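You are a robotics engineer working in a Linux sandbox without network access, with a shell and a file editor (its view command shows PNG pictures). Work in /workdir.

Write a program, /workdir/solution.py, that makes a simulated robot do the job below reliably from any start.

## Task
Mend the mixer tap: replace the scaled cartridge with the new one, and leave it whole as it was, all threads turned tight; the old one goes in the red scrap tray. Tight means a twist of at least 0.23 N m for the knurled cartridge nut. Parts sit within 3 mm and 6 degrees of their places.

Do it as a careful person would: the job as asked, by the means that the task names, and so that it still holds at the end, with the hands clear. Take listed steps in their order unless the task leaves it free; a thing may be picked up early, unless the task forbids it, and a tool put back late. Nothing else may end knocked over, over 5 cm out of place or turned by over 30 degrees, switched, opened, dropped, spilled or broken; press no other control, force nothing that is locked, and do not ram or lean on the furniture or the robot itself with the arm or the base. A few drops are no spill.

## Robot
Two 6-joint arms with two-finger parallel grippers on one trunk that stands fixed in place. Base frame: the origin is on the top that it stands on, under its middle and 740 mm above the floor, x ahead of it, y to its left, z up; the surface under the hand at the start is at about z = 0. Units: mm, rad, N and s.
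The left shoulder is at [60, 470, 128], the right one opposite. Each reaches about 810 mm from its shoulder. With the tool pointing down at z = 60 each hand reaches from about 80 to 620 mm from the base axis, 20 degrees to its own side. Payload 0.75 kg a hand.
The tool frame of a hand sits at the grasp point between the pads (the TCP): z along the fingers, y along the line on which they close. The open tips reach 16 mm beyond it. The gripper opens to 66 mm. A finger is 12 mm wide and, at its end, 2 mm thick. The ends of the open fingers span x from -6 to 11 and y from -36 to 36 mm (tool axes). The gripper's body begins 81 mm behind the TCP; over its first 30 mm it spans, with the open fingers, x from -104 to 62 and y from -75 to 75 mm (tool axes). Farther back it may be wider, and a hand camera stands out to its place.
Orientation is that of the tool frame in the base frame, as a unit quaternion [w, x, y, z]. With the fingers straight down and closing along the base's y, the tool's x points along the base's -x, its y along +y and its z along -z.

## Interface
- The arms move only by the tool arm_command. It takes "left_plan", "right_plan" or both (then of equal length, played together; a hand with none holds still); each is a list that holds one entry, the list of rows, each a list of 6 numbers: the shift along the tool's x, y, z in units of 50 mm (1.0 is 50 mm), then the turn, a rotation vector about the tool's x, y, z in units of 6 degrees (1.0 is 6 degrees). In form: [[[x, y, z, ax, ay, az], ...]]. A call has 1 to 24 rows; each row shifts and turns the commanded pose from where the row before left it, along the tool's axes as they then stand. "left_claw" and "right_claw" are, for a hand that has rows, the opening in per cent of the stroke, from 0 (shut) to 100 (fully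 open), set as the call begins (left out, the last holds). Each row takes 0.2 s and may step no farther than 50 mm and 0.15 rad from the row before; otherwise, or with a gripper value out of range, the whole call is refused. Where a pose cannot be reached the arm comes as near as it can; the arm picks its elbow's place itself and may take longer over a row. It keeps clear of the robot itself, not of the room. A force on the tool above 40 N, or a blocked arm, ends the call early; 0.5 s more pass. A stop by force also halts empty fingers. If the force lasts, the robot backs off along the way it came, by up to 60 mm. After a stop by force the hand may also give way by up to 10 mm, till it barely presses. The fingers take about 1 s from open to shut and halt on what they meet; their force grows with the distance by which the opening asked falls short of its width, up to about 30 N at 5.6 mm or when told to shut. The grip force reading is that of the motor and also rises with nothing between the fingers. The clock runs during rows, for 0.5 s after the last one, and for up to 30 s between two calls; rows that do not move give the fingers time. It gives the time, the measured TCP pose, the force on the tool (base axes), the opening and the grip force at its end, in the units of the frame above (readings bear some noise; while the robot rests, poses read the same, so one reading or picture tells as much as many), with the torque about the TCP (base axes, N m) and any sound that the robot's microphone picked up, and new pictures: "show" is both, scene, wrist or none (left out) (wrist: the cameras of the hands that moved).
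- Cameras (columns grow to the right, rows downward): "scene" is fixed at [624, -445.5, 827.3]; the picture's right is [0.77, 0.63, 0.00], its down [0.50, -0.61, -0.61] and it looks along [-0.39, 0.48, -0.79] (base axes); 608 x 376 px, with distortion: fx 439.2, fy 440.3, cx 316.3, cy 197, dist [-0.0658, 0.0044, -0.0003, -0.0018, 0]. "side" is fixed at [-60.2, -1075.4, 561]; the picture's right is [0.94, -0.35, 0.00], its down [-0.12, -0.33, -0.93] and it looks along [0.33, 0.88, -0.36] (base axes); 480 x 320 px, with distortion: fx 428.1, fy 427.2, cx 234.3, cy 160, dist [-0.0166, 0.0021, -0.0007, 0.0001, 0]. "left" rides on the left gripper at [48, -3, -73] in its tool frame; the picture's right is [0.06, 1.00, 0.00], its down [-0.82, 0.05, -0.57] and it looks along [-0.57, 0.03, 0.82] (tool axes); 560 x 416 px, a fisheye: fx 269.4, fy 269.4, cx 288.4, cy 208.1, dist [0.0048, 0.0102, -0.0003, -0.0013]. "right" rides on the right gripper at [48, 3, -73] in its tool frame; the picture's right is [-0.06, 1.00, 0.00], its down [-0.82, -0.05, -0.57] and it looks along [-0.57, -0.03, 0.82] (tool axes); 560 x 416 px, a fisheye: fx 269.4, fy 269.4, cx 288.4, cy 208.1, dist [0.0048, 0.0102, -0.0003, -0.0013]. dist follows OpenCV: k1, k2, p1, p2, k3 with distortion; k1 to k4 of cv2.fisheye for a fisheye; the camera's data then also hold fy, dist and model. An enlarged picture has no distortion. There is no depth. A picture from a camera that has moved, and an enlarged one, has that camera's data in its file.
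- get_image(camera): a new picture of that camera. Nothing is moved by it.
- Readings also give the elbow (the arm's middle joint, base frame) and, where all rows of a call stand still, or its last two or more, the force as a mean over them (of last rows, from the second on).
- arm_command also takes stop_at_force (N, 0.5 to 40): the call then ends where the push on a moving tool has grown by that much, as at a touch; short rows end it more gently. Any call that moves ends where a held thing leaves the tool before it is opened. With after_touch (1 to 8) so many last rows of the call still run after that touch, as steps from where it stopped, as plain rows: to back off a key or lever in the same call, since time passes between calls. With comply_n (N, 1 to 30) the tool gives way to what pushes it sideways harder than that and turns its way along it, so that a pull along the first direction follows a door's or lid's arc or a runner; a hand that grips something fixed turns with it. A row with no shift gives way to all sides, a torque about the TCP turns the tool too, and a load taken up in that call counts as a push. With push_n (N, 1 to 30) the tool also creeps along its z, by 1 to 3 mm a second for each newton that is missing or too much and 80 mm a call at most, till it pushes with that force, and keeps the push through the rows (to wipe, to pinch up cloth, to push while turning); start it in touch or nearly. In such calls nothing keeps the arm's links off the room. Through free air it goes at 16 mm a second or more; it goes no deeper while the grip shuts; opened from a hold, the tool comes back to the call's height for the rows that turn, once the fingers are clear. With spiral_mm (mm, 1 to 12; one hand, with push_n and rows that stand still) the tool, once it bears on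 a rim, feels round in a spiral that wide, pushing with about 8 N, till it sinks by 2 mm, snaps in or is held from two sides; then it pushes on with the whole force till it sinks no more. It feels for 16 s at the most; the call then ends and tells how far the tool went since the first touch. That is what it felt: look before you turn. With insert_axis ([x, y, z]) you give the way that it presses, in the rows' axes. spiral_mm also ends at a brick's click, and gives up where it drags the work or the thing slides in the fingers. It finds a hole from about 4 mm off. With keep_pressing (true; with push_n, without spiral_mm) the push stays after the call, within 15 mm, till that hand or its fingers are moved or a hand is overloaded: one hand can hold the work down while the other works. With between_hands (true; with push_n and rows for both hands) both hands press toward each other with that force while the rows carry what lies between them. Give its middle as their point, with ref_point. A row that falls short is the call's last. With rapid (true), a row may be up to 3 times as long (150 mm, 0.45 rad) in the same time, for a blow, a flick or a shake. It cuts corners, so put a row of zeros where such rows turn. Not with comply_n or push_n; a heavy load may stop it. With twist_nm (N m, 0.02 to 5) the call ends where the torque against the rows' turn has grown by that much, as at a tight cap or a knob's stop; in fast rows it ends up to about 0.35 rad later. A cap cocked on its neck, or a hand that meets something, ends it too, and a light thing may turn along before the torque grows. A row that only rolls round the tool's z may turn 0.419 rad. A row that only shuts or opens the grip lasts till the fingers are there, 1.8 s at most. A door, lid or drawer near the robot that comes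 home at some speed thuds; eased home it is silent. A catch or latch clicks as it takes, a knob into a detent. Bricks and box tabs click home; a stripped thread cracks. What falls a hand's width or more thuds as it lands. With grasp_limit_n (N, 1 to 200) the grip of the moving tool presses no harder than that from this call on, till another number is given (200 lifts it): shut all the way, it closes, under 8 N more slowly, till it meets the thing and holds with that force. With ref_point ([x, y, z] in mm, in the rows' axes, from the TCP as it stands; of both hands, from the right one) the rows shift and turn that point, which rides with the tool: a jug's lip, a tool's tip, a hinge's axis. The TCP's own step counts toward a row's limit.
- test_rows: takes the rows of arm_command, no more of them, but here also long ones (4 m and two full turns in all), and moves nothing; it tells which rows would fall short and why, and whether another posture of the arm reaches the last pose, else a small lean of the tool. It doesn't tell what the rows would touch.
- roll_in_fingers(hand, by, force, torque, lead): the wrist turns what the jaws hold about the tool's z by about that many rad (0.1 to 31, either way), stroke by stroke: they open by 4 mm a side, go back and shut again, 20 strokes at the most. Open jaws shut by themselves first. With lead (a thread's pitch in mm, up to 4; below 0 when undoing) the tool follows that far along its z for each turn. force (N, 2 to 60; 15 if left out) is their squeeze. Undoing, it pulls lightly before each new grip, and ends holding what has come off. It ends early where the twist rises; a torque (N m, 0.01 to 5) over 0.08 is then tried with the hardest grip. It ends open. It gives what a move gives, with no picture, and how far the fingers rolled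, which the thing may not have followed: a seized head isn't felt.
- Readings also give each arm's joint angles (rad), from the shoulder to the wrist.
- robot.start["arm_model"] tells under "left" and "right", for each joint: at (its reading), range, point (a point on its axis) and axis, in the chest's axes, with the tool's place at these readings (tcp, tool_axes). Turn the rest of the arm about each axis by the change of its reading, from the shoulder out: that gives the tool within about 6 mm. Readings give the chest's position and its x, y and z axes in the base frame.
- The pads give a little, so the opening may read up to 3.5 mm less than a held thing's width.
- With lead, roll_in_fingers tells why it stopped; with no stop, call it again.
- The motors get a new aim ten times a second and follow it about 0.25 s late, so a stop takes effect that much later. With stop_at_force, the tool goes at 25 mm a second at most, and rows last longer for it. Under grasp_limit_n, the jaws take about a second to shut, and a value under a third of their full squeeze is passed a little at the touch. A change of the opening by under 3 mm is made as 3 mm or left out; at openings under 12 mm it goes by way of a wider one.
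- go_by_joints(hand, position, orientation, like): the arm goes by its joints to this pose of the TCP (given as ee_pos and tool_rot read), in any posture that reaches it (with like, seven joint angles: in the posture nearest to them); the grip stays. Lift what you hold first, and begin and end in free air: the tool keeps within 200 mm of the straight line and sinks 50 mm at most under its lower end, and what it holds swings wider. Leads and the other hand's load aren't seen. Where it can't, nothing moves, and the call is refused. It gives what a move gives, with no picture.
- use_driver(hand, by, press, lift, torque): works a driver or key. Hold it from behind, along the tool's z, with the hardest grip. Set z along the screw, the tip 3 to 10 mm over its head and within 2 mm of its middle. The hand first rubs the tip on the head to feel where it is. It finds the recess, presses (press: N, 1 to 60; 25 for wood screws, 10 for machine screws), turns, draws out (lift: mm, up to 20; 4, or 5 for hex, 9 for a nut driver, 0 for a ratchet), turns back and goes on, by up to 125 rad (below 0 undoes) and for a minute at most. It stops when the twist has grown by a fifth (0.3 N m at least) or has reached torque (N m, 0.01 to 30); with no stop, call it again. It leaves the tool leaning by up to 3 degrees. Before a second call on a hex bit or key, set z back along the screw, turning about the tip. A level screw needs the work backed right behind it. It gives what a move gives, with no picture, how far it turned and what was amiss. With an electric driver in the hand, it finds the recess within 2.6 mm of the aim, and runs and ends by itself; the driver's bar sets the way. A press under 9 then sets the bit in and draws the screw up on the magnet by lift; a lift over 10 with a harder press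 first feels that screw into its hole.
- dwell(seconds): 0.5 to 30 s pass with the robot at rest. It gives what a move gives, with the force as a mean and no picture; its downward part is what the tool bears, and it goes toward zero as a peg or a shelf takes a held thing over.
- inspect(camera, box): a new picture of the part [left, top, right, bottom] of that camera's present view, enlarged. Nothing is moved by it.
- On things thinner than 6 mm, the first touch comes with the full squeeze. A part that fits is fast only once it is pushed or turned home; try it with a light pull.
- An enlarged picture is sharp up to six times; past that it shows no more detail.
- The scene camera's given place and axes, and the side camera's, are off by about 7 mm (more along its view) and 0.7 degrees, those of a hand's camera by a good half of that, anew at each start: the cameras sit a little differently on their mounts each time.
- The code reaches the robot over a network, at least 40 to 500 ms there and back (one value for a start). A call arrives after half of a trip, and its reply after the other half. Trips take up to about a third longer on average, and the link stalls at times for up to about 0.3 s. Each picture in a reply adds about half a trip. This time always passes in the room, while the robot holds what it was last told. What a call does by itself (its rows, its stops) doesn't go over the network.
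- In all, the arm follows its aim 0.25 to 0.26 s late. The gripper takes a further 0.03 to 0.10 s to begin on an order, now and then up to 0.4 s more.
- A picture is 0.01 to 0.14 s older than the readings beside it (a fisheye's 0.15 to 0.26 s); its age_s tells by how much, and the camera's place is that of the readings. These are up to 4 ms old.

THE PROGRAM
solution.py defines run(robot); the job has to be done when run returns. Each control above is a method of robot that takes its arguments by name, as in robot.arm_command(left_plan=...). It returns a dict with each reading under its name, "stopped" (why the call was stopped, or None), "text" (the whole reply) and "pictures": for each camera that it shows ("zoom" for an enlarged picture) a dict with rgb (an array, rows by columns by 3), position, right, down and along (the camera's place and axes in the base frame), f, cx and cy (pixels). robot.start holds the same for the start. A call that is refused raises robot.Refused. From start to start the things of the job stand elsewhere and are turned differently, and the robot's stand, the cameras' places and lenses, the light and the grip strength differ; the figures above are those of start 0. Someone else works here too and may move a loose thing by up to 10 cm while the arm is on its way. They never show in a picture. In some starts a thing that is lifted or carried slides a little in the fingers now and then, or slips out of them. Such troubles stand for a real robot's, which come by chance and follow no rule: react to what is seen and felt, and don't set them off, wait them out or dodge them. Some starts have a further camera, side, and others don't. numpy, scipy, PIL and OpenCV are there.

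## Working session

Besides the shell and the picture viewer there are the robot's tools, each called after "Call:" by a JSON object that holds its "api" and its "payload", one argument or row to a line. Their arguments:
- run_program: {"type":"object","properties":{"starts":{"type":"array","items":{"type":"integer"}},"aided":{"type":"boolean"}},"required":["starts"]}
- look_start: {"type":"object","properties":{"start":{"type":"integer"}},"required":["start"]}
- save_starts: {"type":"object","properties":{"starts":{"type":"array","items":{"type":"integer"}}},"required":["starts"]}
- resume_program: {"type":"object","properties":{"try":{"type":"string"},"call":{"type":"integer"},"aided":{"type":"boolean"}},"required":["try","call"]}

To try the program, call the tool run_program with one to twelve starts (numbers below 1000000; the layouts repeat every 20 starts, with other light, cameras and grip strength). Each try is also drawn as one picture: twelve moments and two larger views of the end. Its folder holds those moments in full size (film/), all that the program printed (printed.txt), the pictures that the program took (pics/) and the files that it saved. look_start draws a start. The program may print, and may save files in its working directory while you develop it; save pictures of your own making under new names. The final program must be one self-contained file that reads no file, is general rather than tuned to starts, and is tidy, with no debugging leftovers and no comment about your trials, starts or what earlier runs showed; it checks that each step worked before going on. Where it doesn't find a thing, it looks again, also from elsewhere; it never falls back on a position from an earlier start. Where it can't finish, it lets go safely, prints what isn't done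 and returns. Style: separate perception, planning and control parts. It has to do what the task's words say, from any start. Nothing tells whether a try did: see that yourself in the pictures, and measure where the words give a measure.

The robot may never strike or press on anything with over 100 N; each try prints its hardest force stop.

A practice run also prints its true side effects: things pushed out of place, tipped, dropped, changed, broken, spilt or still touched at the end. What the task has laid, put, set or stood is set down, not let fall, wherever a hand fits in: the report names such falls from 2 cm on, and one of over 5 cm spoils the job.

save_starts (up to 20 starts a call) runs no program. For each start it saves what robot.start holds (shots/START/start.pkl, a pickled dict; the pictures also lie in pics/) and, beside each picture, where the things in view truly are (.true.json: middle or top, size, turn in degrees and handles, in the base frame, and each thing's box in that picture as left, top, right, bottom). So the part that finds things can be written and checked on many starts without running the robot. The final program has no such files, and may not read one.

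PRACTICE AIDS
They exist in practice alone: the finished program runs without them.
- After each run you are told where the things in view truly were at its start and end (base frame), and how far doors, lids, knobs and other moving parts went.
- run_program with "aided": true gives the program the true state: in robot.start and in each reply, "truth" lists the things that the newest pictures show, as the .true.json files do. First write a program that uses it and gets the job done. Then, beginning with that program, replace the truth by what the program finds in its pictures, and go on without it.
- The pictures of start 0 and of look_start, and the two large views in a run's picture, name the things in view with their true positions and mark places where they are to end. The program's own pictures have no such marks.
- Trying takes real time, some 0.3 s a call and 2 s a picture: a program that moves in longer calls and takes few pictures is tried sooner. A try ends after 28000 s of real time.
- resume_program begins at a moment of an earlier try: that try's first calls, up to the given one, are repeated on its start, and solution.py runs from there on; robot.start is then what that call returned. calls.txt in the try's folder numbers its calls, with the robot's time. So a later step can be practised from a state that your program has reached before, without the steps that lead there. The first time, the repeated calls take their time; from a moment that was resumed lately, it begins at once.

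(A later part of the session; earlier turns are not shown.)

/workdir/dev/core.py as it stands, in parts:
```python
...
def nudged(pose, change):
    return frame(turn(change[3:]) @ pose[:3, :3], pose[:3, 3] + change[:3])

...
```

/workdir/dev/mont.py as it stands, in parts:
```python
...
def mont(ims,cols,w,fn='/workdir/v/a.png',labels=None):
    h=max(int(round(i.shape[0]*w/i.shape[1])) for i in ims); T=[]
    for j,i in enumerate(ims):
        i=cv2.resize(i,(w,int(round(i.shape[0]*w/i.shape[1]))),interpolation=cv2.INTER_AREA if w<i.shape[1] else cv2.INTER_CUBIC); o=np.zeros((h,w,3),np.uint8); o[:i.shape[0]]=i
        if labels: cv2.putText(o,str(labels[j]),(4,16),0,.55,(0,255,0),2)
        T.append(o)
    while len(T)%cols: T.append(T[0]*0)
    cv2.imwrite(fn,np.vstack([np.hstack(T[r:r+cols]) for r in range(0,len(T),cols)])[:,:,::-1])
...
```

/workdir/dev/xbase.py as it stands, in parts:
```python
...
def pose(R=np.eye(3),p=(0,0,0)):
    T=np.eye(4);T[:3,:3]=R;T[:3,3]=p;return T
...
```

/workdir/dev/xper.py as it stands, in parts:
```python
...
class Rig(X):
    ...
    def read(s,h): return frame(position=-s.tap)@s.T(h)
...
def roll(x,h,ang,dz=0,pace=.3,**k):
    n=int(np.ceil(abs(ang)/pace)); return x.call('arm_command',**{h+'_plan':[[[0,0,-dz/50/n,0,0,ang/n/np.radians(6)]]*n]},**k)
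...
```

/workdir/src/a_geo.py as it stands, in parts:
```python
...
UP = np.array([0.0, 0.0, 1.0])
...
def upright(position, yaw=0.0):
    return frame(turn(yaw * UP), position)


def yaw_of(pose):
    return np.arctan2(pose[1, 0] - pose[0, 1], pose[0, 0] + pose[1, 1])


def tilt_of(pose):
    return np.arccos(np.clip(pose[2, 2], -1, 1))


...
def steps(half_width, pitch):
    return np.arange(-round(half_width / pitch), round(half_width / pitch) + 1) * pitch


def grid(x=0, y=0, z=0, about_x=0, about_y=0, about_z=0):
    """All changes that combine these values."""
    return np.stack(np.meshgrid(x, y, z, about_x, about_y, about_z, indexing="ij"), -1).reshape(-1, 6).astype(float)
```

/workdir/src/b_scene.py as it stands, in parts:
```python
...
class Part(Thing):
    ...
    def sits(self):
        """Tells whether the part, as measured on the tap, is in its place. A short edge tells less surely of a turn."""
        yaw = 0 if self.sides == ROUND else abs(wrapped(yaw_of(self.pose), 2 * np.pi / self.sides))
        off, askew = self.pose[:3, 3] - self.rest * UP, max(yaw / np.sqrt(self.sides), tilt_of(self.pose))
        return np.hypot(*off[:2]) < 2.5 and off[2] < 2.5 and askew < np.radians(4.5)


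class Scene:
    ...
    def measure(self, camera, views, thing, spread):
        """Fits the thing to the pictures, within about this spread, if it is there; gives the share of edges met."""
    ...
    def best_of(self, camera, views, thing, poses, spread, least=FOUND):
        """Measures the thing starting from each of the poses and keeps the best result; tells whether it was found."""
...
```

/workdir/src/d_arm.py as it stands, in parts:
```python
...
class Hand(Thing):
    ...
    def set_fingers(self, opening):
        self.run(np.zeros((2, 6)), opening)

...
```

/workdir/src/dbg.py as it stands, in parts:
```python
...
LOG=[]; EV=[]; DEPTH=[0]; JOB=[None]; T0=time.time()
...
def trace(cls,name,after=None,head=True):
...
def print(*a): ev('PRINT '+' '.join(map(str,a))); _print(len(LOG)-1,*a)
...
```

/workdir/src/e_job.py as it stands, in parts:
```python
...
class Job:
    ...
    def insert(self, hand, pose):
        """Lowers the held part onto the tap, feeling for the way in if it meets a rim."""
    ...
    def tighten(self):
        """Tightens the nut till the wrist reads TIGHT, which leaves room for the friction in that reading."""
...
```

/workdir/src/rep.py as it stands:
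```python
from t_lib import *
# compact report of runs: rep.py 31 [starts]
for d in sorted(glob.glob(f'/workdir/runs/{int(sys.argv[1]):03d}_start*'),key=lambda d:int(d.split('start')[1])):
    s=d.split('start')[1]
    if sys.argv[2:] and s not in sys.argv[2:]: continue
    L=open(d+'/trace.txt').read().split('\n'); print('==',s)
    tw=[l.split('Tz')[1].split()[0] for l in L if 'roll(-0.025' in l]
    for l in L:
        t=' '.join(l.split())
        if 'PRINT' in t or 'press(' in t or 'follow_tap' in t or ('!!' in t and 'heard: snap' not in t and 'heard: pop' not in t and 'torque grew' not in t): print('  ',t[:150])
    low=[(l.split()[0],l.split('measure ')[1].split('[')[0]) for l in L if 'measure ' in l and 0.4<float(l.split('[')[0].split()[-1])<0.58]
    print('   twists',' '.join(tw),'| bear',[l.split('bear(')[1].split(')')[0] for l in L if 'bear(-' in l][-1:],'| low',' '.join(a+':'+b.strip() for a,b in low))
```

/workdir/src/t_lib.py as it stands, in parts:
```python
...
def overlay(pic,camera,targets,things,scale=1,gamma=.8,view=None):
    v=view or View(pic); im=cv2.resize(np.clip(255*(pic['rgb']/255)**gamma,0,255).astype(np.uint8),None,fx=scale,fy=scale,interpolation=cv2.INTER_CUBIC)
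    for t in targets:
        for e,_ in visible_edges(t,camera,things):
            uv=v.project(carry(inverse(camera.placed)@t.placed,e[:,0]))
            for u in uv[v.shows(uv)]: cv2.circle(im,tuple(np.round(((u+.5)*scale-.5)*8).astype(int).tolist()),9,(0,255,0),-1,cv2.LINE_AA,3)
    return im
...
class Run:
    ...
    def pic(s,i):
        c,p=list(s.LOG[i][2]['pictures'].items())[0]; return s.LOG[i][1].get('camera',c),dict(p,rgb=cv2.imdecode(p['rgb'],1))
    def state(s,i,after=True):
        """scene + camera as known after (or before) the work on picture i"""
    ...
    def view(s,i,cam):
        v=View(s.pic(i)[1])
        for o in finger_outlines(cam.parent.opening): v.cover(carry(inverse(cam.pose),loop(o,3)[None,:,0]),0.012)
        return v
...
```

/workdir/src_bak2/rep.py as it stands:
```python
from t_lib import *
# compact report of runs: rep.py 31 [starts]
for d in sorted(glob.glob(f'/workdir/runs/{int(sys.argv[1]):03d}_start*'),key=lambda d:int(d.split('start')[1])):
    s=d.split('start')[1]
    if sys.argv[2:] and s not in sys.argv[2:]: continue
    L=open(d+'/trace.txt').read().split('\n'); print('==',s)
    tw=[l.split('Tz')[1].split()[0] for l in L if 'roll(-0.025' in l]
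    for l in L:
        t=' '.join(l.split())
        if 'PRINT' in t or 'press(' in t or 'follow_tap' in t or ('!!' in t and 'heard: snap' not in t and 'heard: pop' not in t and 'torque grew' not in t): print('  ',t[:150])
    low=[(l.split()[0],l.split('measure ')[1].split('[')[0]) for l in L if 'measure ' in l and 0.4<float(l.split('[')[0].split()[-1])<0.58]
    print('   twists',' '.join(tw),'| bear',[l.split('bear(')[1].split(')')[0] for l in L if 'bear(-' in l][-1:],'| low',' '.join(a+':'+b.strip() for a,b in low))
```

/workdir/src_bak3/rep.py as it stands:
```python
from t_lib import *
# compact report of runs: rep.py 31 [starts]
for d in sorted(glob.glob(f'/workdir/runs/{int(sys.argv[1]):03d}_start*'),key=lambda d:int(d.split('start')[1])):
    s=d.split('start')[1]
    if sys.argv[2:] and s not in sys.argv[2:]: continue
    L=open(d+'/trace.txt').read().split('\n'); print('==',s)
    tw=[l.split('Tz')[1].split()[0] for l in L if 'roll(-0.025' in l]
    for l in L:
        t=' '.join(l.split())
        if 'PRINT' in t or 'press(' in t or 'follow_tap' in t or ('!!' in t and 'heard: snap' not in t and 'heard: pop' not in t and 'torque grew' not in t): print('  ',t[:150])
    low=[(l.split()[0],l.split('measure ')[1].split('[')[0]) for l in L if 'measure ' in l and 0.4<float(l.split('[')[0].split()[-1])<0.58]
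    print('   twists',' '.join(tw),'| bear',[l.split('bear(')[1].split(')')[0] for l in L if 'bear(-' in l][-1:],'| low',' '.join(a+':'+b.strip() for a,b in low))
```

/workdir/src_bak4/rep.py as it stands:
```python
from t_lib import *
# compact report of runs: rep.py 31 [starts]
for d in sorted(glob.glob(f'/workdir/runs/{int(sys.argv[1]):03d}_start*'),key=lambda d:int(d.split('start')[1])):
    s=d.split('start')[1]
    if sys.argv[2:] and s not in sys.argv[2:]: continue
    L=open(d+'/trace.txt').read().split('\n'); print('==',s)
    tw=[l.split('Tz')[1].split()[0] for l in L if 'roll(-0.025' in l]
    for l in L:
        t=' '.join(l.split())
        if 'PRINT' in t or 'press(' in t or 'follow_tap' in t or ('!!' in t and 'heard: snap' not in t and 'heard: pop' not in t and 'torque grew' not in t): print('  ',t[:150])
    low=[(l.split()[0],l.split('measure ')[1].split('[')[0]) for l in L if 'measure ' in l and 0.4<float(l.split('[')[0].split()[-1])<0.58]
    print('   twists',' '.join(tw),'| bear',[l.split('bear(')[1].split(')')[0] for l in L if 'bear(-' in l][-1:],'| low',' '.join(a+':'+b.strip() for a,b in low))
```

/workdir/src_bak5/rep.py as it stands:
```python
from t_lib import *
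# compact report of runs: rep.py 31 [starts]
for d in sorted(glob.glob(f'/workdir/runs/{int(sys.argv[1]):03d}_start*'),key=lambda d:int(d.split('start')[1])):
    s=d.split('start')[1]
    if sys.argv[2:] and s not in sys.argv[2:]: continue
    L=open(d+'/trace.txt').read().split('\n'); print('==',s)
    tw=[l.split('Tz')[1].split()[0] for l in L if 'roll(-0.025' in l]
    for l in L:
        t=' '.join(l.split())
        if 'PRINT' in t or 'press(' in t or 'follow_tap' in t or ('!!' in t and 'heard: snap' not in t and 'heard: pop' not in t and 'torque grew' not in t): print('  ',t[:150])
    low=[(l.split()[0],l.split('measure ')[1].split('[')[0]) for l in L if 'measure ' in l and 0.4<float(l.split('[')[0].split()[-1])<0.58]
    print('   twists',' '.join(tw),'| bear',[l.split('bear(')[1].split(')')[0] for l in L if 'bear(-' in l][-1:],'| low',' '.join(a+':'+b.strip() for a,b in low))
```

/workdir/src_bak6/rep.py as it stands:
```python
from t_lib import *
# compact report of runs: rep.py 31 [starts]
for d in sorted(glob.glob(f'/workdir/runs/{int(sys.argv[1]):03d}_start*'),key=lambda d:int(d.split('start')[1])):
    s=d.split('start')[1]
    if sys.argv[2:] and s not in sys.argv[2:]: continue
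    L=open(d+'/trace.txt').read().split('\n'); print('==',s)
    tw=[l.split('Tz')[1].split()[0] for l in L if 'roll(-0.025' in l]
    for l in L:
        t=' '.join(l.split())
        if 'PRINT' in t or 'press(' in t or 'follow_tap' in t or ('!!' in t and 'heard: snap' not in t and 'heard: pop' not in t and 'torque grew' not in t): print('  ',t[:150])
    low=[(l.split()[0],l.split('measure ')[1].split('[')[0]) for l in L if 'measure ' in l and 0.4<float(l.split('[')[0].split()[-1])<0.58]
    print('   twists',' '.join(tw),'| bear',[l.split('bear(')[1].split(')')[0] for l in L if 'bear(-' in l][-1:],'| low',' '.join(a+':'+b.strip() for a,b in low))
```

View /workdir/v/a.png

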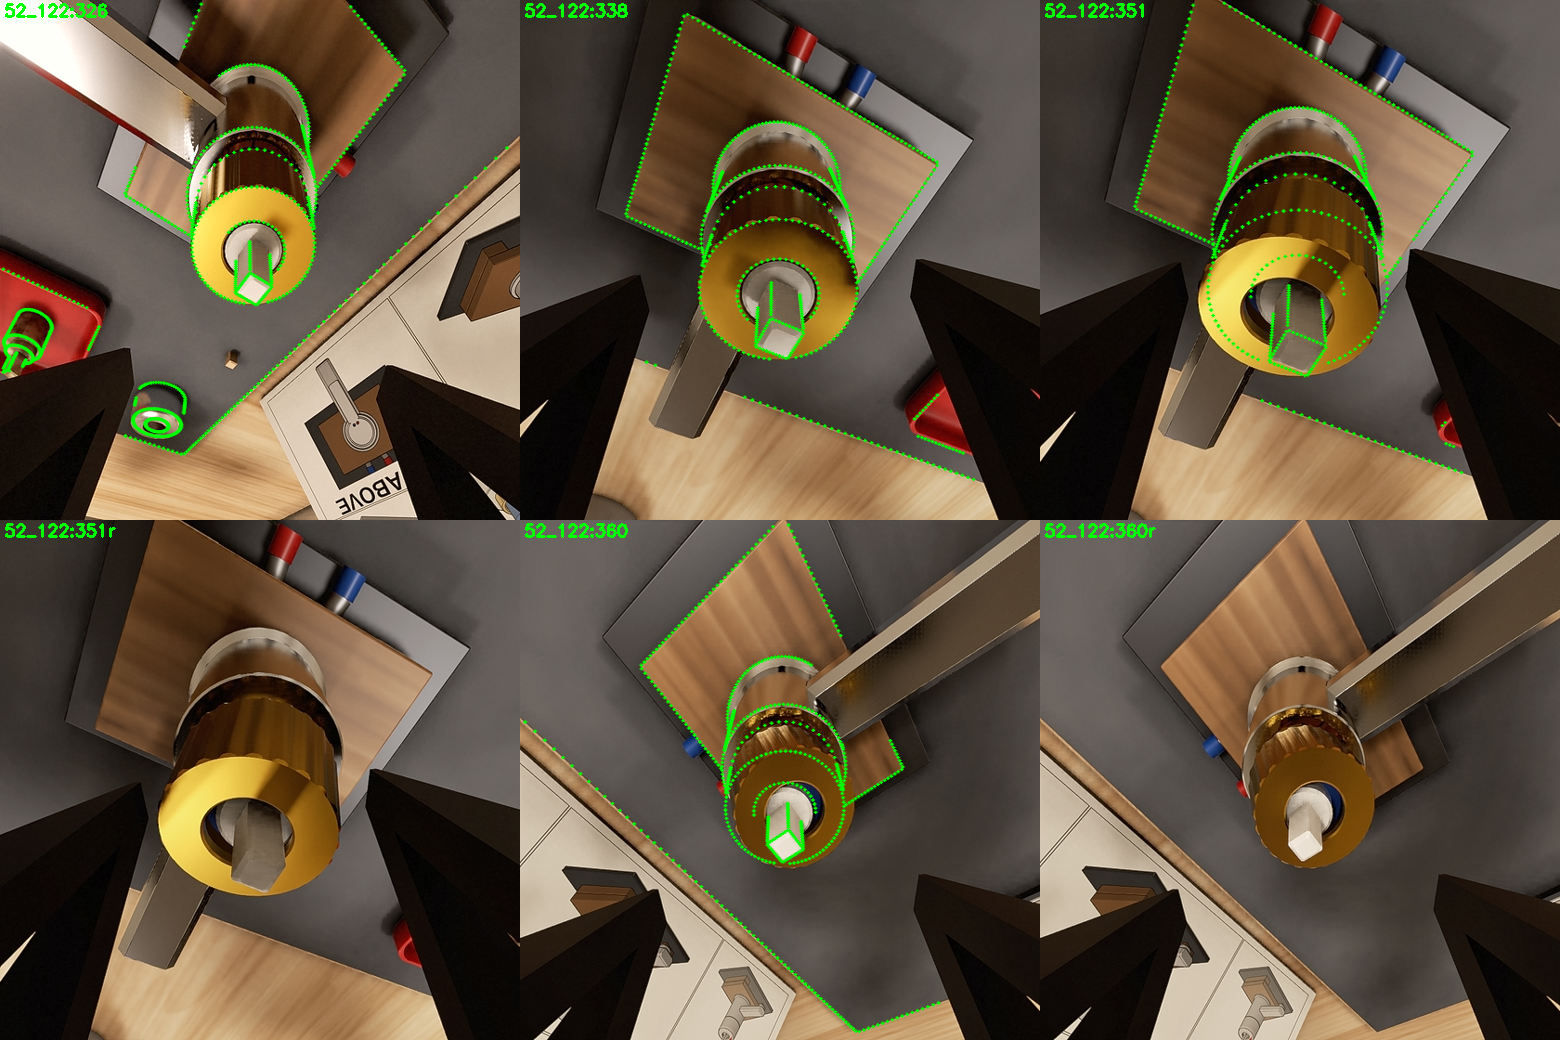

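```bash
cd /workdir/src; cat dbg.py; python3 - <<'E'
import glob,re
import numpy as np
def at(l): return np.array([float(x) for x in l.split(' at [')[1].split(']')[0].split()])
rows=[]
for d in sorted(glob.glob('/workdir/runs/0[345]*')):
    try: L=open(d+'/trace.txt').read().split('\n')
    except: continue
    I=[i for i,l in enumerate(L) if 'tighten()' in l]
    if not I: continue
    L=L[I[0]:]; out=[]; tot=0
    try:
        i=next(i for i,l in enumerate(L) if 'set_fingers(0)' in l)
    except StopIteration: continue
    cr=L[i-1].split('True:')[-1].split()[-2:]
    z0=at(L[i]); z1=at(L[i+1])
    nz=[l.split('measure nut')[1] for l in L if 'measure nut' in l]
    nz=[float(l.split('[')[1].split(']')[0].split()[2]) for l in nz]
    print(d[-11:],cr,(z1-z0).round(1),nz[1:7])
E
```

```text
import pickle, time, traceback, functools
np.set_printoptions(precision=1,suppress=True,linewidth=220)
LOG=[]; EV=[]; DEPTH=[0]; JOB=[None]; T0=time.time()
def pack(r):
    r=dict(r)
    if r.get('pictures'): r['pictures']={c:dict(p,rgb=cv2.imencode('.png',np.asarray(p['rgb']))[1]) for c,p in r['pictures'].items()}
    return r
def state():
    j=JOB[0]
    if j is None: return None
    s=j.scene; S={t.name:(t.pose.copy(),t.parent and t.parent.name) for t in s.things}
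    for h in j.hands: S[h.name]=(h.pose.copy(),h.camera.pose,h.opening)
    return S
class Spy:
    def __init__(s,robot): s._r=robot; s.start=robot.start; s.Refused=robot.Refused; LOG.append(('start',{},pack(robot.start),None))
    def __getattr__(s,name):
        def f(**k):
            st=state(); r=getattr(s._r,name)(**k); LOG.append((name,k,pack(r),st))
            x=extra(r) if name=='arm_command' else []
            if x: ev('  !! '+' | '.join(x)[:260])
            return r
        return f
def extra(r): return [l for l in r['text'].split('\n') if l and not l.startswith(('stops so far','left_','right_','chest','clock','left joints','right joints','truth','head pan'))]
def ev(t): EV.append((len(LOG)-1,'  '*DEPTH[0]+t,state()))
def short(a):
    if isinstance(a,Thing): return a.name
    if isinstance(a,np.ndarray) and a.shape==(4,4): return '%s'%a[:3,3]
    if isinstance(a,Grip): return 'w%.0f z%s'%(a.width,a.pose[:3,2])
    if isinstance(a,(list,tuple,np.ndarray,View,Scene,Job)): return ''
    return '%.3g'%a if isinstance(a,float) else str(a)
def where(t): P=t.placed; return '%s y%.0f t%.1f'%(P[:3,3],57.3*yaw_of(P),57.3*tilt_of(P))
def trace(cls,name,after=None,head=True):
    f=getattr(cls,name)
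    @functools.wraps(f)
    def g(self,*a,**k):
        t=name+'('+','.join(x for x in map(short,a) if x)+')'
        if head: ev(t); DEPTH[0]+=1
        try: r=f(self,*a,**k)
        finally: DEPTH[0]-=head
        if after: ev(('= ' if head else t+' ')+after(self,r,*a,**k))
        return r
    setattr(cls,name,g)
for n in 'survey pick insert move approach unscrew tighten grip_nut press_home recover stand_up seek seek_on_tap'.split():
    if hasattr(Job,n): trace(Job,n)
trace(Job,'travel',lambda s,r,h,g,*a,**k:'miss %s q %s'%(gap(g,h.pose)*[1,1,1,57,57,57],np.array2string(h.joints,precision=2)),False)
trace(Hand,'set_fingers',lambda s,r,*a:'-> %.1f at %s'%(s.opening,s.pose[:3,3]),False)
trace(Hand,'press',lambda s,r,*a,**k:'%s %s'%(k,where(s.load or s)),False)
trace(Hand,'roll',lambda s,r,*a,**k:'q6 %.3f Tz %.2f at %s'%(s.joints[5],s.twist,s.pose[:3,3]),False)
trace(Hand,'bear',lambda s,r,*a:'%s F%.0f'%(s.pose[:3,3],s.push),False)
trace(Hand,'tug',lambda s,r,*a:'%s'%(s.pose[:3,3]),False)
trace(Scene,'follow_tap',lambda s,r,*a:where(s.tap))
trace(Scene,'recognise',lambda s,r,c,v,t,p:'%s %s'%(p,r),False)
_measure=Scene.measure
def measure(s,c,v,t,*a,**k):
    p=t.pose; r=_measure(s,c,v,t,*a,**k); ev('measure %s %.2f %s d%s'%(t.name,r,where(t),gap(t.pose,p)*[1,1,1,57,57,57])+(' inhand %s'%carry(t.pose,t.holds[0].pose[:3,3]) if isinstance(t.parent,Hand) else '')); return r
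Scene.measure=measure
_locate=Scene.locate
def locate(s,c,v,*a,**k):
    p=c.parent.pose; r=_locate(s,c,v,*a,**k); ev('locate %s b %.2f/%d t %.2f/%d d%s tap %s %.1f'%('W' if v[0].fisheye else 'z',*r[s.board],*r[s.tap],gap(c.parent.pose,p)*[1,1,1,57,57,57],s.tap.pose[:2,3],57.3*yaw_of(s.tap.pose))); return r
Scene.locate=locate
_creep,_follow,TRACK=Hand.creep,Hand.follow,[]
def follow(s,*a,**k): r=_follow(s,*a,**k); TRACK.append(((s.load or s).placed,s.push)); return r
def creep(s,goal,*a,**k):
    TRACK[:]=[((s.load or s).placed,s.push)]; r='exc'
    try: r=_creep(s,goal,*a,**k); return r
    finally: ev('creep %s %s: '%(goal[:3,3],r)+' '.join('%.1f/%.0f/%.1f%s'%(np.hypot(*g[:2]),-g[2],57*np.linalg.norm(g[3:]),'[F%.0f]'%f if abs(f)>9 else '') for g,f in((gap(goal,p),f) for p,f in TRACK)))
Hand.creep,Hand.follow=creep,follow
_init=Job.__init__
def init(s,robot): _init(s,robot); JOB[0]=s
Job.__init__=init
_print=print
def print(*a): ev('PRINT '+' '.join(map(str,a))); _print(len(LOG)-1,*a)
_run=run
def run(robot):
    try: _run(Spy(robot))
    except Exception: print(traceback.format_exc()[-1500:])
    finally:
        open('trace.txt','w').write('\n'.join('%d %s'%e[:2] for e in EV)+'\n'); pickle.dump((LOG,EV),open('log.pkl','wb'))
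        _print('calls',len(LOG),'pics',sum(1 for l in LOG if l[2].get('pictures')),'clock',[l[2]['clock'] for l in LOG if 'clock' in l[2]][-1],'real %.0f cpu %.0f'%(time.time()-T0,time.process_time()))
/031_start2 ['0.6/9/2.2', '0.3/-2/1.5'] [ 3.4 -3.2 -0.2] [112.5, 111.4, 109.8, 108.5, 108.4, 108.2]
031_start24 ['1.1/-1/0.7', '0.5/-4/1.1'] [ 1.3 -0.6 -1. ] [112.6, 111.2, 110.1, 108.8, 108.4, 109.8]
031_start26 ['0.6/1/2.5', '0.6/1/2.5'] [-0.7 -0.7 -1.9] [113.1, 111.3, 110.1, 108.8, 108.3, 108.1]
031_start29 ['0.7/-2/1.9', '0.1/-3/2.3'] [ 0.   0.2 -1.1] [113.9, 111.4, 111.0, 108.7, 107.9, 108.1]
032_start40 ['0.4/2/2.0', '0.3/1/2.0'] [ 0.3 -0.2 -1.9] [113.0, 111.6, 110.3, 108.8, 107.9, 108.0]
032_start47 ['1.0/-5/1.4', '0.4/-5/1.2'] [ 0.3  0.1 -0.9] [113.3, 111.3, 110.1, 108.7, 108.4, 107.9]
032_start48 ['0.2/4/1.4', '0.5/0/1.7'] [-2.3 -1.5 -1.6] [111.5, 111.2, 109.9, 108.5, 107.6, 108.0]
032_start51 ['0.2/6/1.2', '0.4/0/1.1'] [ 0.1  0.1 -0.7] [112.8, 111.5, 110.1, 108.8, 107.5, 107.7]
032_start53 ['2.2/5/0.9', '0.4/-3/1.5'] [-1.  -0.5 -1. ] [113.2, 111.3, 110.5, 109.1, 108.1, 108.1]
032_start59 ['0.9/1/1.7', '0.4/0/2.0'] [ 0.2 -0.5 -0.6] [112.7, 111.3, 110.0, 108.6, 108.0, 109.5]
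034_start62 ['0.3/2/1.8', '0.2/1/1.8'] [-0.9  0.4 -1.6] [112.4, 111.1, 109.9, 108.7, 108.2, 108.1]
034_start63 ['0.7/-2/1.3', '0.7/-2/1.3'] [-2.5 -1.3 -1.4] [112.4, 111.1, 109.6, 109.1, 108.2, 108.2]
034_start64 ['0.7/-1/1.7', '0.4/-2/1.9'] [-2.6  0.6 -2.1] [112.6, 110.7, 109.6, 108.2, 107.6, 108.3]
034_start66 ['0.1/8/0.5', '0.5/-0/0.5'] [-3.9 -1.4 -0.3] [113.0, 111.3, 110.1, 109.0, 107.1, 107.7]
034_start69 ['1.0/-3/3.0', '0.6/-6/1.1'] [0.5 0.7 0. ] [112.9, 111.2, 110.0, 108.6, 108.1, 108.0]
035_start72 ['0.6/-0/1.0', '0.6/-0/1.0'] [-0.6 -0.4 -1.3] [112.3, 111.2, 110.4, 108.9, 108.0, 108.0]
035_start73 ['1.2/-6/1.8', '1.2/-6/1.9'] [-0.2 -0.4 -0.3] [113.9, 111.4, 110.2, 108.8, 108.1, 108.0]
035_start74 ['1.4/1/1.7', '0.2/-2/2.1'] [ 1.2 -0.1 -1.7] [113.0, 111.6, 110.5, 109.1, 107.9, 107.6]
035_start75 ['0.2/5/1.1', '0.3/-0/1.1'] [-0.1 -0.4 -1.4] [112.7, 111.6, 110.0, 108.6, 108.6, 108.1]
035_start76 ['0.8/-1/2.1', '0.6/-1/2.1'] [-0.2  0.1 -0.7] [113.3, 111.0, 110.0, 108.6, 108.1, 107.9]
035_start77 ['0.7/-2/0.7', '0.4/-3/0.7'] [-0.4 -0.2 -1.3] [112.5, 111.6, 110.2, 109.2, 107.8, 107.5]
035_start78 ['0.2/8/1.6', '0.2/0/1.6'] [ 0.4 -0.3 -1.4] [112.5, 111.1, 109.8, 108.6, 108.0, 107.9]
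035_start80 ['1.6/-4/0.8', '0.9/-4/0.3'] [ 1.4 -0.8 -0.9] [112.7, 111.4, 110.1, 108.8, 107.8, 107.7]
035_start81 ['1.0/-3/1.6', '0.6/-4/1.6'] [-0.5 -0.5 -0.9] [113.5, 111.1, 109.9, 108.6, 108.1, 108.0]
035_start82 ['1.4/-0/1.2', '0.3/-1/0.7'] [ 2.8 -2.8 -1.7] [112.4, 110.9, 109.9, 108.6, 108.6, 107.5]
039_start84 ['0.3/4/1.7', '0.3/-1/1.6'] [ 0.9 -0.3 -1.8] [113.0, 111.3, 110.0, 108.8, 108.3, 107.9]
039_start85 ['0.6/2/1.7', '0.1/0/2.1'] [ 0.  -0.3 -1.4] [113.1, 111.7, 110.3, 108.9, 108.0, 108.2]
039_start86 ['0.8/-6/1.9', '1.1/-7/1.6'] [ 0.1 -0.2 -0.6] [112.7, 111.5, 110.3, 108.8, 108.1, 108.0]
039_start87 ['0.3/7/1.5', '0.3/-1/2.4'] [-0.4 -0.4 -1.2] [113.5, 111.4, 110.0, 108.6, 108.2, 108.2]
039_start88 ['0.9/-0/0.1', '0.8/1/0.1'] [-0.6 -0.9 -0.9] [113.2, 112.0, 110.8, 109.2, 107.9, 108.1]
039_start89 ['0.4/8/1.4', '0.6/1/1.7'] [-1.  -1.4 -0.8] [112.3, 111.5, 110.1, 108.8, 108.1, 108.5]
039_start90 ['0.8/-4/1.9', '0.8/-4/1.9'] [ 0.3  0.1 -1.2] [113.2, 111.8, 110.5, 109.1, 108.2, 107.9]
039_start91 ['0.8/-0/0.7', '0.3/-0/0.5'] [ 0.3  0.2 -1.2] [112.8, 111.3, 110.2, 109.0, 107.7, 107.7]
039_start92 ['1.1/7/1.3', '0.5/-1/1.4'] [-0.2 -0.4 -1.5] [113.2, 111.4, 110.1, 108.7, 108.4, 108.3]
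039_start93 ['1.2/3/1.6', '0.1/-1/1.9'] [-0.6 -0.9 -1.3] [113.1, 111.6, 110.4, 109.0, 108.2, 108.2]
039_start94 ['0.7/-3/1.3', '0.2/-3/1.1'] [ 0.8 -0.2 -0.9] [112.6, 111.6, 110.2, 109.1, 108.0, 108.1]
039_start95 ['0.5/8/1.7', '0.3/1/1.6'] [-0.3 -0.3 -1.4] [112.4, 111.6, 110.1, 108.8, 108.2, 108.1]Traceback (most recent call last):
  File "<stdin>", line 15, in <module>
  File "<stdin>", line 3, in at
IndexError: list index out of range
```

```bash
cd /workdir/src; python3 - <<'E'
import glob,re
import numpy as np
def at(l): return np.array([float(x) for x in l.split(' at [')[1].split(']')[0].split()])
for d in sorted(glob.glob('/workdir/runs/0[45]*')):
    try: L=open(d+'/trace.txt').read().split('\n')
    except: continue
    I=[i for i,l in enumerate(L) if 'tighten()' in l]
    if not I: continue
    L=L[I[0]:]
    try:
        i=next(i for i,l in enumerate(L) if 'set_fingers(0)' in l)
        cr=L[i-1].split('True:')[-1].split()[-2:]; goal=float(L[i-1].split('[')[1].split(']')[0].split()[2])
        z0=at(L[i]); z1=at(next(l for l in L[i:] if 'roll(' in l))
    except Exception as e: continue
    nz=[l.split('measure nut')[1] for l in L if 'measure nut' in l]
    nz=[float(l.split('[')[1].split(']')[0].split()[2]) for l in nz]
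    print(d[-11:],cr,'%.1f'%(z0[2]-goal),(z1-z0).round(1),nz[1:3])
E
python3 - <<'E'
import sys; sys.path.insert(0,'/workdir/src')
import os; os.chdir('/workdir/src')
from t_lib import *
R=Run('52_122')
for i in range(338,349):
    r=R.LOG[i][2]
    if 'right_ee_pos' in r: print(i,r['right_ee_pos'],r['right_contact_force'],r['right_opening'],np.array(r['right_joint angles']).tolist())
E
```

```text
043_start43 ['0.7/-3/2.0', '0.8/-5/2.0'] -5.2 [-0.4  0.  -0.8] [112.8, 111.3]
043_start55 ['0.3/4/1.9', '0.3/-2/1.7'] -3.2 [-0.6 -0.6 -1.9] [112.6, 111.7]
44_start100 ['0.6/3/0.6', '0.4/1/0.4'] 1.4 [ 0.5 -0.5 -1.1] [113.0, 111.6]
44_start101 ['0.6/-0/1.4', '0.4/-1/1.3'] -1.0 [-0.5 -0.3 -1.2] [112.0, 111.3]
44_start102 ['0.3/4/1.4', '0.2/1/1.4'] 0.5 [ 0.5  0.  -1.5] [113.0, 111.4]
44_start103 ['1.1/-2/0.9', '0.5/-1/0.8'] -1.6 [ 0.8  1.  -0.3] [111.9, 111.5]
44_start104 ['0.1/4/1.2', '0.3/-0/1.3'] -0.4 [ 0.4 -0.4 -1.8] [113.1, 111.3]
44_start105 ['1.2/9/1.8', '0.5/1/1.7'] 0.8 [-0.4 -0.4 -1.7] [112.9, 111.5]
44_start106 ['0.7/-3/1.7', '0.8/-3/1.7'] -3.0 [ 0.1  0.  -2.1] [112.7, 111.3]
44_start107 ['0.9/1/1.6', '0.8/1/1.6'] 0.9 [-0.8 -0.5 -0.9] [112.4, 111.6]
044_start96 ['1.5/7/1.1', '0.4/-0/1.5'] -1.2 [-0.6 -0.7 -1.5] [113.1, 111.3]
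044_start97 ['0.9/-2/1.5', '1.0/-2/1.2'] -2.1 [ 0.3  0.  -1.2] [112.4, 111.4]
044_start98 ['0.4/2/1.5', '0.5/0/1.4'] -0.1 [ 1.  -0.3 -1.6] [112.9, 111.8]
044_start99 ['1.4/-0/2.1', '1.7/1/1.5'] 0.8 [-1.3  1.  -1.1] [112.8, 111.5]
045_start40 ['1.2/-1/2.1', '0.6/-2/0.9'] -3.5 [ 2.7 -1.9  0.4] [113.0, 111.6]
045_start43 ['1.0/7/1.6', '0.2/-0/1.2'] -1.7 [ 0.2  0.1 -1.6] [113.0, 111.3]
045_start45 ['0.7/1/1.1', '0.2/-0/0.4'] 0.3 [-0.4 -0.3 -0.7] [113.0, 112.0]
045_start46 ['0.5/2/2.0', '0.4/-1/2.2'] -3.1 [-0.6 -0.5 -1.2] [112.8, 111.4]
045_start52 ['0.8/-1/0.6', '0.3/-0/0.3'] 0.1 [-0.9 -0.3 -0.5] [112.8, 111.7]
045_start55 ['0.7/-0/0.4', '0.3/0/0.4'] 0.4 [-0.3  0.4 -0.7] [113.2, 112.1]
47_start109 ['0.5/-4/1.3', '0.3/1/0.4'] 1.0 [-1.  -0.8 -1.1] [113.5, 111.7]
47_start110 ['1.3/8/1.4', '0.2/-1/1.9'] -1.3 [ 0.9 -0.2 -1.3] [113.2, 111.6]
47_start114 ['0.9/1/1.5', '0.2/-2/1.8'] -1.8 [ 0.4  0.  -1.1] [112.8, 111.6]
47_start115 ['0.5/-3/1.0', '0.5/-0/0.6'] 0.8 [-1.9 -0.8 -0.8] [112.4, 112.0]
52_start120 ['0.9/2/2.0', '0.2/1/1.7'] 1.2 [-0.1  0.  -1.5] [112.8, 111.7]
52_start121 ['1.1/8/1.0', '0.5/-0/1.4'] -0.8 [-0.6 -0.4 -1.4] [113.2, 111.5]
52_start122 ['1.2/-3/2.4', '0.1/1/0.3'] 2.9 [-1.4  0.7  1.8] [112.9, 111.6]
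52_start123 ['1.1/-3/2.3', '0.3/-4/0.5'] -3.8 [ 0.   0.5 -0.5] [113.3, 111.8]
52_start124 ['1.0/-2/2.1', '1.1/-3/2.3'] -2.9 [ 0.5 -0.3 -1.4] [112.6, 111.3]
52_start125 ['0.9/-1/1.6', '0.3/-3/1.9'] -3.1 [-0.3 -0.4 -0.6] [113.0, 111.5]
52_start126 ['1.0/-1/1.9', '0.8/-1/1.4'] -1.2 [-0.6 -0.4 -1. ] [112.9, 111.3]
52_start127 ['0.3/3/1.1', '0.3/1/0.9'] 0.9 [-0.5 -0.4 -1.5] [111.9, 111.5]
52_start128 ['1.1/5/1.2', '0.4/0/1.6'] 0.2 [-0.6 -0.3 -1.7] [113.0, 111.7]
52_start129 ['0.6/-1/2.2', '0.4/-1/2.3'] -1.3 [-0.2 -0.5 -1.3] [113.0, 111.6]
52_start130 ['0.5/7/1.0', '0.3/-2/1.2'] -4.2 [ 1.4 -0.4 -1.1] [112.8, 111.1]
52_start131 ['0.4/6/0.9', '0.4/1/0.8'] -1.5 [ 0.9 -0.2 -0.9] [113.0, 111.6]
339 [373.3, -23.4, 155.5] [-3.7, -5.8, -0.2] 65.9 [0.969, 0.834, 0.0, 0.501, -0.026, 1.848, -2.698]
340 [373.1, -23.8, 151.0] [0.2, -0.2, 3.1] 65.9 [0.969, 0.843, 0.0, 0.503, -0.026, 1.85, -2.704]
341 [373.4, -23.4, 146.3] [2.1, 2.6, 5.2] 65.9 [0.969, 0.852, 0.0, 0.503, -0.026, 1.85, -2.704]
342 [372.6, -24.9, 133.8] [16.6, 23.9, 4.8] 65.9 [0.969, 0.82, 0.0, 0.602, -0.028, 1.784, -2.693]
343 [373.1, -23.8, 137.6] [14.7, 21.8, 4.0] 65.9 [0.969, 0.775, 0.0, 0.674, -0.028, 1.719, -2.691]
344 [372.1, -24.5, 139.8] [-3.5, -5.0, -5.7] 39.2 [0.969, 0.77, 0.0, 0.679, -0.026, 1.721, -2.691]
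345 [371.0, -23.6, 141.8] [7.7, 11.7, 1.1] 39.2 [0.972, 0.764, 0.0, 0.681, -0.024, 1.717, 0.124]
346 [370.7, -23.9, 141.5] [14.5, 21.5, 6.1] 39.2 [0.972, 0.756, 0.0, 0.696, -0.026, 1.705, 2.705]
347 [370.8, -23.6, 140.5] [4.0, 6.1, 2.6] 54.4 [0.972, 0.754, 0.0, 0.702, -0.026, 1.7, 2.707]
348 [370.1, -24.7, 142.9] [1.8, 2.4, -0.8] 54.4 [0.972, 0.754, 0.0, 0.693, -0.026, 1.712, -2.69]
```

```bash
cd /workdir/src; python3 - <<'E'
from t_lib import *
R=Run('52_122'); ims=[]
for i in (351,360,365,370):
    sc,cam=R.state(i); views=[R.view(i-1,cam),R.view(i,cam)]; part=sc.nut
    part.pose = upright((part.seat + part.entry) / 2 * UP, yaw_of(part.pose))
    poses = [nudged(part.pose, tilt) for tilt in grid(about_x=steps(0.2, 0.2), about_y=steps(0.2, 0.2))]
    ok=sc.best_of(cam, views, part, poses, [2, 2, 6, 0.08, 0.08, 0.2])
    print(i,ok,part.pose[:3,3],57.3*tilt_of(part.pose),part.sits(), sc.measure(cam,views,part,[1, 1, 2, 0.02, 0.02, 0.05]))
    p=R.pic(i)[1]; ims.append(overlay(p,cam,sc.things,sc.things,500/p['rgb'].shape[1],view=views[1]))
mont(ims,4,400)
E
grep -l "not to be seen on the tap" ../runs/*/trace.txt; cat b_shapes.py
```

```text
351 True [  1.14   0.34 115.13] 10.412161076878487 False 0.8726708074534162
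360 True [  0.89   0.59 114.96] 10.724327562590467 False 0.6737804878048781
365 True [  0.82   0.63 114.6 ] 10.192093144785469 False 0.7724550898203593
370 True [  1.     0.67 114.37] 10.38303741992319 False 0.786144578313253
../runs/022_start16/trace.txt
../runs/023_start16/trace.txt
../runs/025_start0/trace.txt
../runs/034_start68/trace.txt
../runs/035_start83/trace.txt
../runs/052_start122/trace.txt

# ----------------------------------------------------------------------------------------------------------------------
# Perception: the things of the job, and finding them
# ----------------------------------------------------------------------------------------------------------------------

BOARD_TOP, TRAY_FLOOR, BLOCK_TOP = 9.0, 4.0, 44.0
BOARD = Shape(boxes=[(79, 91, -156, -144, 9, 22)],
              edges=[(rectangle(-147, 127, -327, 327, 8, 6), wood_outside)])
TAP = Shape(cylinders=[(27, 44, 47.8), (24, 44, 106.3), (16, 106, 116.9)],
            boxes=[(-55, 55, -75, 75, 9, 17), (-40, 40, -56, 56, 17, 44), (-114, 0, -15, 15, 62, 100),
                   (40, 58, -22, 22, 17, 38)],
            edges=[(rectangle(-40, 40, -56, 56, 44, 2), warm_inside), (ring(27, 47.8), any_step),
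                   (ring(24, 106.3), any_step), (ring(16, 116.9), any_step), (ring(13.9, 116.9), any_step)],
            walls=[(24, 55, 105, any_step)], tint=warm_inside)
TRAY = Shape(boxes=[(-42, -38, -55, 55, 0, 22), (38, 42, -55, 55, 0, 22),
                    (-42, 42, -55, -51, 0, 22), (-42, 42, 51, 55, 0, 22)],
             edges=[(line(a + (22,), b + (22,), 3), red_inside) for a, b in
                    (((-42, -44), (-42, 44)), ((-31, 55), (31, 55)), ((42, 44), (42, -44)), ((31, -55), (-31, -55)))],
             tint=red_inside)
NUT = Shape(cylinders=[(20, 0, 26)],
            edges=[(ring(20.3, 0.5, 2.5), any_step), (ring(19.9, 26), any_step), (ring(10.4, 26.1), any_step)],
            underside=[ring(16.9, 0)], walls=[(20.4, 2, 24, any_step)], tint=gold_inside)
COVER = Shape(cylinders=[(24, 0, 18), (22.8, 0, 31.3), (10.9, 0, 33.7)],
              edges=[(ring(24, 0.2, 2.5), any_step), (ring(22.8, 31.3), any_step), (ring(10.9, 33.7, 1), any_step)],
              underside=[ring(21.9, 0)], walls=[(24, 1, 16, any_step)])
LEVER = Shape(cylinders=[(20, 0.4, 20), (18, 0.4, 22)],
              boxes=[(-78, -10, -9, 9, 16, 20), (-78, -10, -6.5, 6.5, 15, 22)],
              edges=[(ring(19.9, 0.4, 2.5), any_step), (ring(20, 20), any_step), (ring(18, 22), any_step),
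                     (line((-75, 6.5, 22), (-22, 6.5, 22)), any_step),
                     (line((-22, -6.5, 22), (-75, -6.5, 22)), any_step)],
              marks=[(ring(2, 22.3, 0.6, -12, 3), red_inside), (ring(2, 22.3, 0.6, -12, -3), blue_inside)],
              underside=[rectangle(-4.3, 4.3, -4.3, 4.3, 0.4, 1),
                         line((-75, 6.5, 15), (-22, 6.5, 15)), line((-22, -6.5, 15), (-75, -6.5, 15))],
              walls=[(20, 2, 19, any_step)])


def cartridge(body, tint):
    corners = [(x, y) for x in (-3.9, 3.9) for y in (-3.9, 3.9)]
    return Shape(cylinders=[(12.5, 1, 29.8), (9.3, 29, 36.8)], boxes=[(-4, 4, -4, 4, 36, 57.2)],
                 edges=[(ring(12.5, 1, 1), body), (ring(12.5, 29.8, 1), any_step), (ring(9.3, 36.8, 1), any_step),
                        (rectangle(-4, 4, -4, 4, 57.2, 0.8), any_step),
                        (np.concatenate([line(corner + (40,), corner + (56,), 1) for corner in corners]), any_step)],
                 walls=[(12.5, 2, 29, body)], tint=tint)


NEW_CARTRIDGE, OLD_CARTRIDGE = cartridge(blue_inside, blue_inside), cartridge(any_step, warm_inside)

# The outline of one finger from the middle of its inner face, in the tool's frame.
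FINGER = np.array([(9.44, -0.06, 16.59), (-1.54, -0.09, 16.63), (-25.49, 6.65, -49.78), (-27, 7, -62), (11, 60, -70),
                   (29, 60, -55), (21, 27, -40), (18.38, 24.64, -34.38), (8.83, 2.42, 15.03)])


def finger_outlines(opening):
    outline = FINGER + [0, opening / 2, 0]
    return outline, outline * [1, -1, 1]


def find_mount(view, nominal, opening):
    """Where the camera truly sits on its hand, from the fingers in its picture; None if they cannot be made out."""
    edges = []
    for outline, order in zip(finger_outlines(opening), (1, -1)):
        for a, b, low, high, pitch in ((0, 1, 0.15, 0.85, 1), (1, 2, 0.05, 0.9, 2.5), (7, 8, 0.2, 0.96, 1.8)):
            ends = [outline[a] + share * (outline[b] - outline[a]) for share in (low, high)]
            edges.append(line(*ends[::order], pitch))
    fingers = Thing("fingers", Shape(edges=[(np.concatenate(edges), dark_inside)]))
    camera = Thing("camera", Shape(), nominal)
    search(camera, view, fingers, [], camera, grid(steps(12, 1), steps(11, 1), steps(12, 2)), 0.011)
    found = fit(camera, [view], [fingers], [], {camera: np.repeat([4, 0.004], 3)}, [0.022, 0.011, 0.011])
    return camera.pose if found[fingers][0] > 0.5 else None


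def find_board(view):
    """The board's pose in the base frame, or None if the picture does not show it."""
    camera, board, tries = Thing("camera", Shape(), view.pose), Thing("board", BOARD), []
    for yaw in steps(0.8, 0.2):
        board.pose = upright([300, 0, 0], yaw)
        changes = grid(steps(180, 10), steps(200, 10), about_z=steps(0.08, 0.04))
        tries.append((search(camera, view, board, [], board, changes, 0.009, 60), board.pose))
    board.pose = max(tries, key=lambda entry: entry[0])[1]
    found = fit(camera, [view], [board], [], {board: np.array([10, 10, 5, 0, 0, 0.04])}, [0.02, 0.01, 0.006])
    board.pose[2, 3] = 0
    return board.pose if found[board][1] > 40 else None
```

View /workdir/v/a.png

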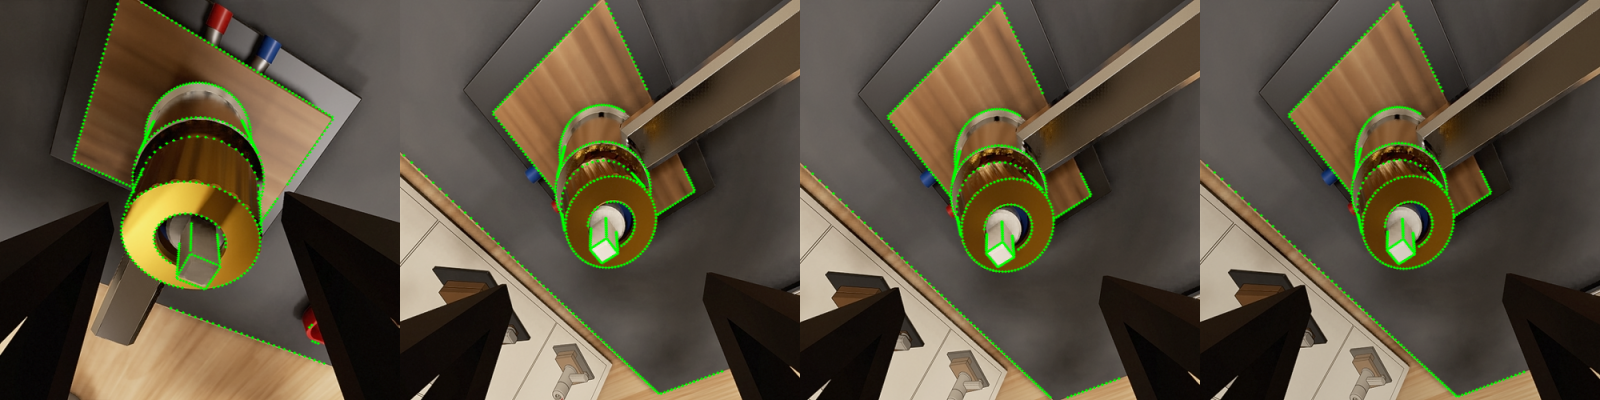

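```bash
cd /workdir/src; for r in 034_start68 035_start83; do echo == $r; grep -m1 -B12 "not to be seen on the tap" ../runs/$r/trace.txt | grep -v locate | tr -s ' ' | cut -c1-150; done; python3 rep.py 52 120 123 125 126 128 129
```

```text
== 034_start68
135 creep [ 2. -2.4 133.1] True: 3.2/28/0.3 0.5/23/0.2 0.4/17/0.6 0.5/11/1.4 0.8/5/2.1 1.0/-3/0.6 0.7/-3/0.2 0.8/-3/0.3 0.4/-3/0.3
136 set_fingers(0) -> 39.4 at [ -1.6 -4.8 130.4]
137 roll(0.4,0.05) q6 0.191 Tz -0.05 at [ -0.5 -3.8 130.4]
137 grip_nut(left hand,-2.7,0.5)
138 set_fingers(54) -> 54.4 at [ -0.2 -4.2 130.4]
139 roll(-2.89,0.4) q6 -2.688 Tz -0.01 at [ 3.5 -1.9 130. ]
142 follow_tap(camera)
142 measure tap 0.49 [-6.2 -2.7 0. ] y-1 t0.0 d[0. 0. 0. 0. 0. 0.]
142 measure tap 0.48 [-4.3 -0.7 0. ] y-1 t0.0 d[0. 0. 0. 0. 0. 0.]
142 = [ 1.8 -0.7 0. ] y-1 t0.0
142 measure nut 0.19 [ 1.8 -0.7 108.1] y-1 t0.0 d[0. 0. 0. 0. 0. 0.]
142 PRINT Trouble: the nut is not to be seen on the tap
== 035_start83
54 travel(left hand,[ 12.4 -39.5 160. ]) miss [ -0.2 1.3 -31.4 3.8 2.3 0.8] q [ 1.19 0.35 1.25 -0.09 1.44 0.2 ]
54 grip_nut(left hand,-0.2,3)
55 !! stopped in row 2 (left hand): the force on the tool passed its limit at 44 N (the readings are from after the stop); the commanded pose is now t
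55 roll(-0.402,0.4) q6 0.020 Tz -0.07 at [ 12.1 -38.4 191.1]
58 follow_tap(camera)
58 measure tap 0.44 [ 10.2 -19.7 0. ] y-4 t0.0 d[0. 0. 0. 0. 0. 0.]
58 measure tap 0.26 [-24.5 -55. 0. ] y30 t0.0 d[0. 0. 0. 0. 0. 0.]
58 = [ 12.2 -39.7 0. ] y1 t0.0
58 measure nut 0.16 [ 12.2 -39.7 108. ] y1 t0.0 d[0. 0. 0. 0. 0. 0.]
58 PRINT Trouble: the nut is not to be seen on the tap
== 120
   298 PRINT Trouble: the nut is not where it was
   407 follow_tap(camera)
   540 PRINT The tap is mended.
   twists 0.12 0.29 0.37 0.44 | bear ['-16'] | low 6:new cartridge 0.48 190:nut 0.46 193:nut 0.51 291:nut 0.55 295:nut 0.41 298:nut 0.46 306:nut 0.48
== 123
   271 PRINT Trouble: the nut is not where it was
   491 PRINT The tap is mended.
   twists 0.23 0.38 0.43 | bear ['-14'] | low 276:nut 0.44 276:nut 0.43 276:nut 0.42
== 125
   286 PRINT Trouble: the nut is not where it was
   372 follow_tap(camera)
   518 PRINT The tap is mended.
   twists 0.12 0.18 0.33 0.38 0.41 | bear ['-18'] | low 3:scrap tray 0.57 3:scrap tray 0.56
== 126
   44 PRINT Trouble: the lever is not where it was put
   205 PRINT Trouble: the fingers did not close squarely on the old cartridge
   522 PRINT The tap is mended.
   twists 0.28 0.36 0.40 | bear ['-18'] | low 6:new cartridge 0.46 41:lever 0.49 44:lever 0.48 49:lever 0.51
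== 128
   29 !! heard: thud
   29 PRINT Trouble: the lever does not come free
   40 PRINT Trouble: the lever is not where it was
   45 follow_tap(camera)
   461 PRINT Trouble: the lever is not where it was
   575 !! the left tool went since the first touch: [-0.3, 0.4, -11.2] | stopped in row 8 (left hand): it sank and bears again, or is held from two sides
   575 press(6) {'spiral_mm': 3} [ 2.2 2. 146.3] y-0 t2.1
   604 PRINT The tap is mended.
   twists 0.09 0.10 0.07 0.11 0.07 0.06 0.10 0.11 0.12 0.20 0.23 0.30 0.38 0.40 | bear ['-18'] | low 6:new cartridge 0.53 45:tap 0.51 45:tap 0.49 45:lever 0.41 461:lever 0.47 471:lever 0.51 471:lever 0.51 471:lever 0.44 471:lever 0.44 471:lever 0.46 542:lever 0.55
== 129
   284 PRINT Trouble: the nut is not where it was
   515 PRINT The tap is mended.
   twists 0.15 0.33 0.35 0.41 | bear ['-16'] | low 30:lever 0.44 290:nut 0.46 290:nut 0.50
```

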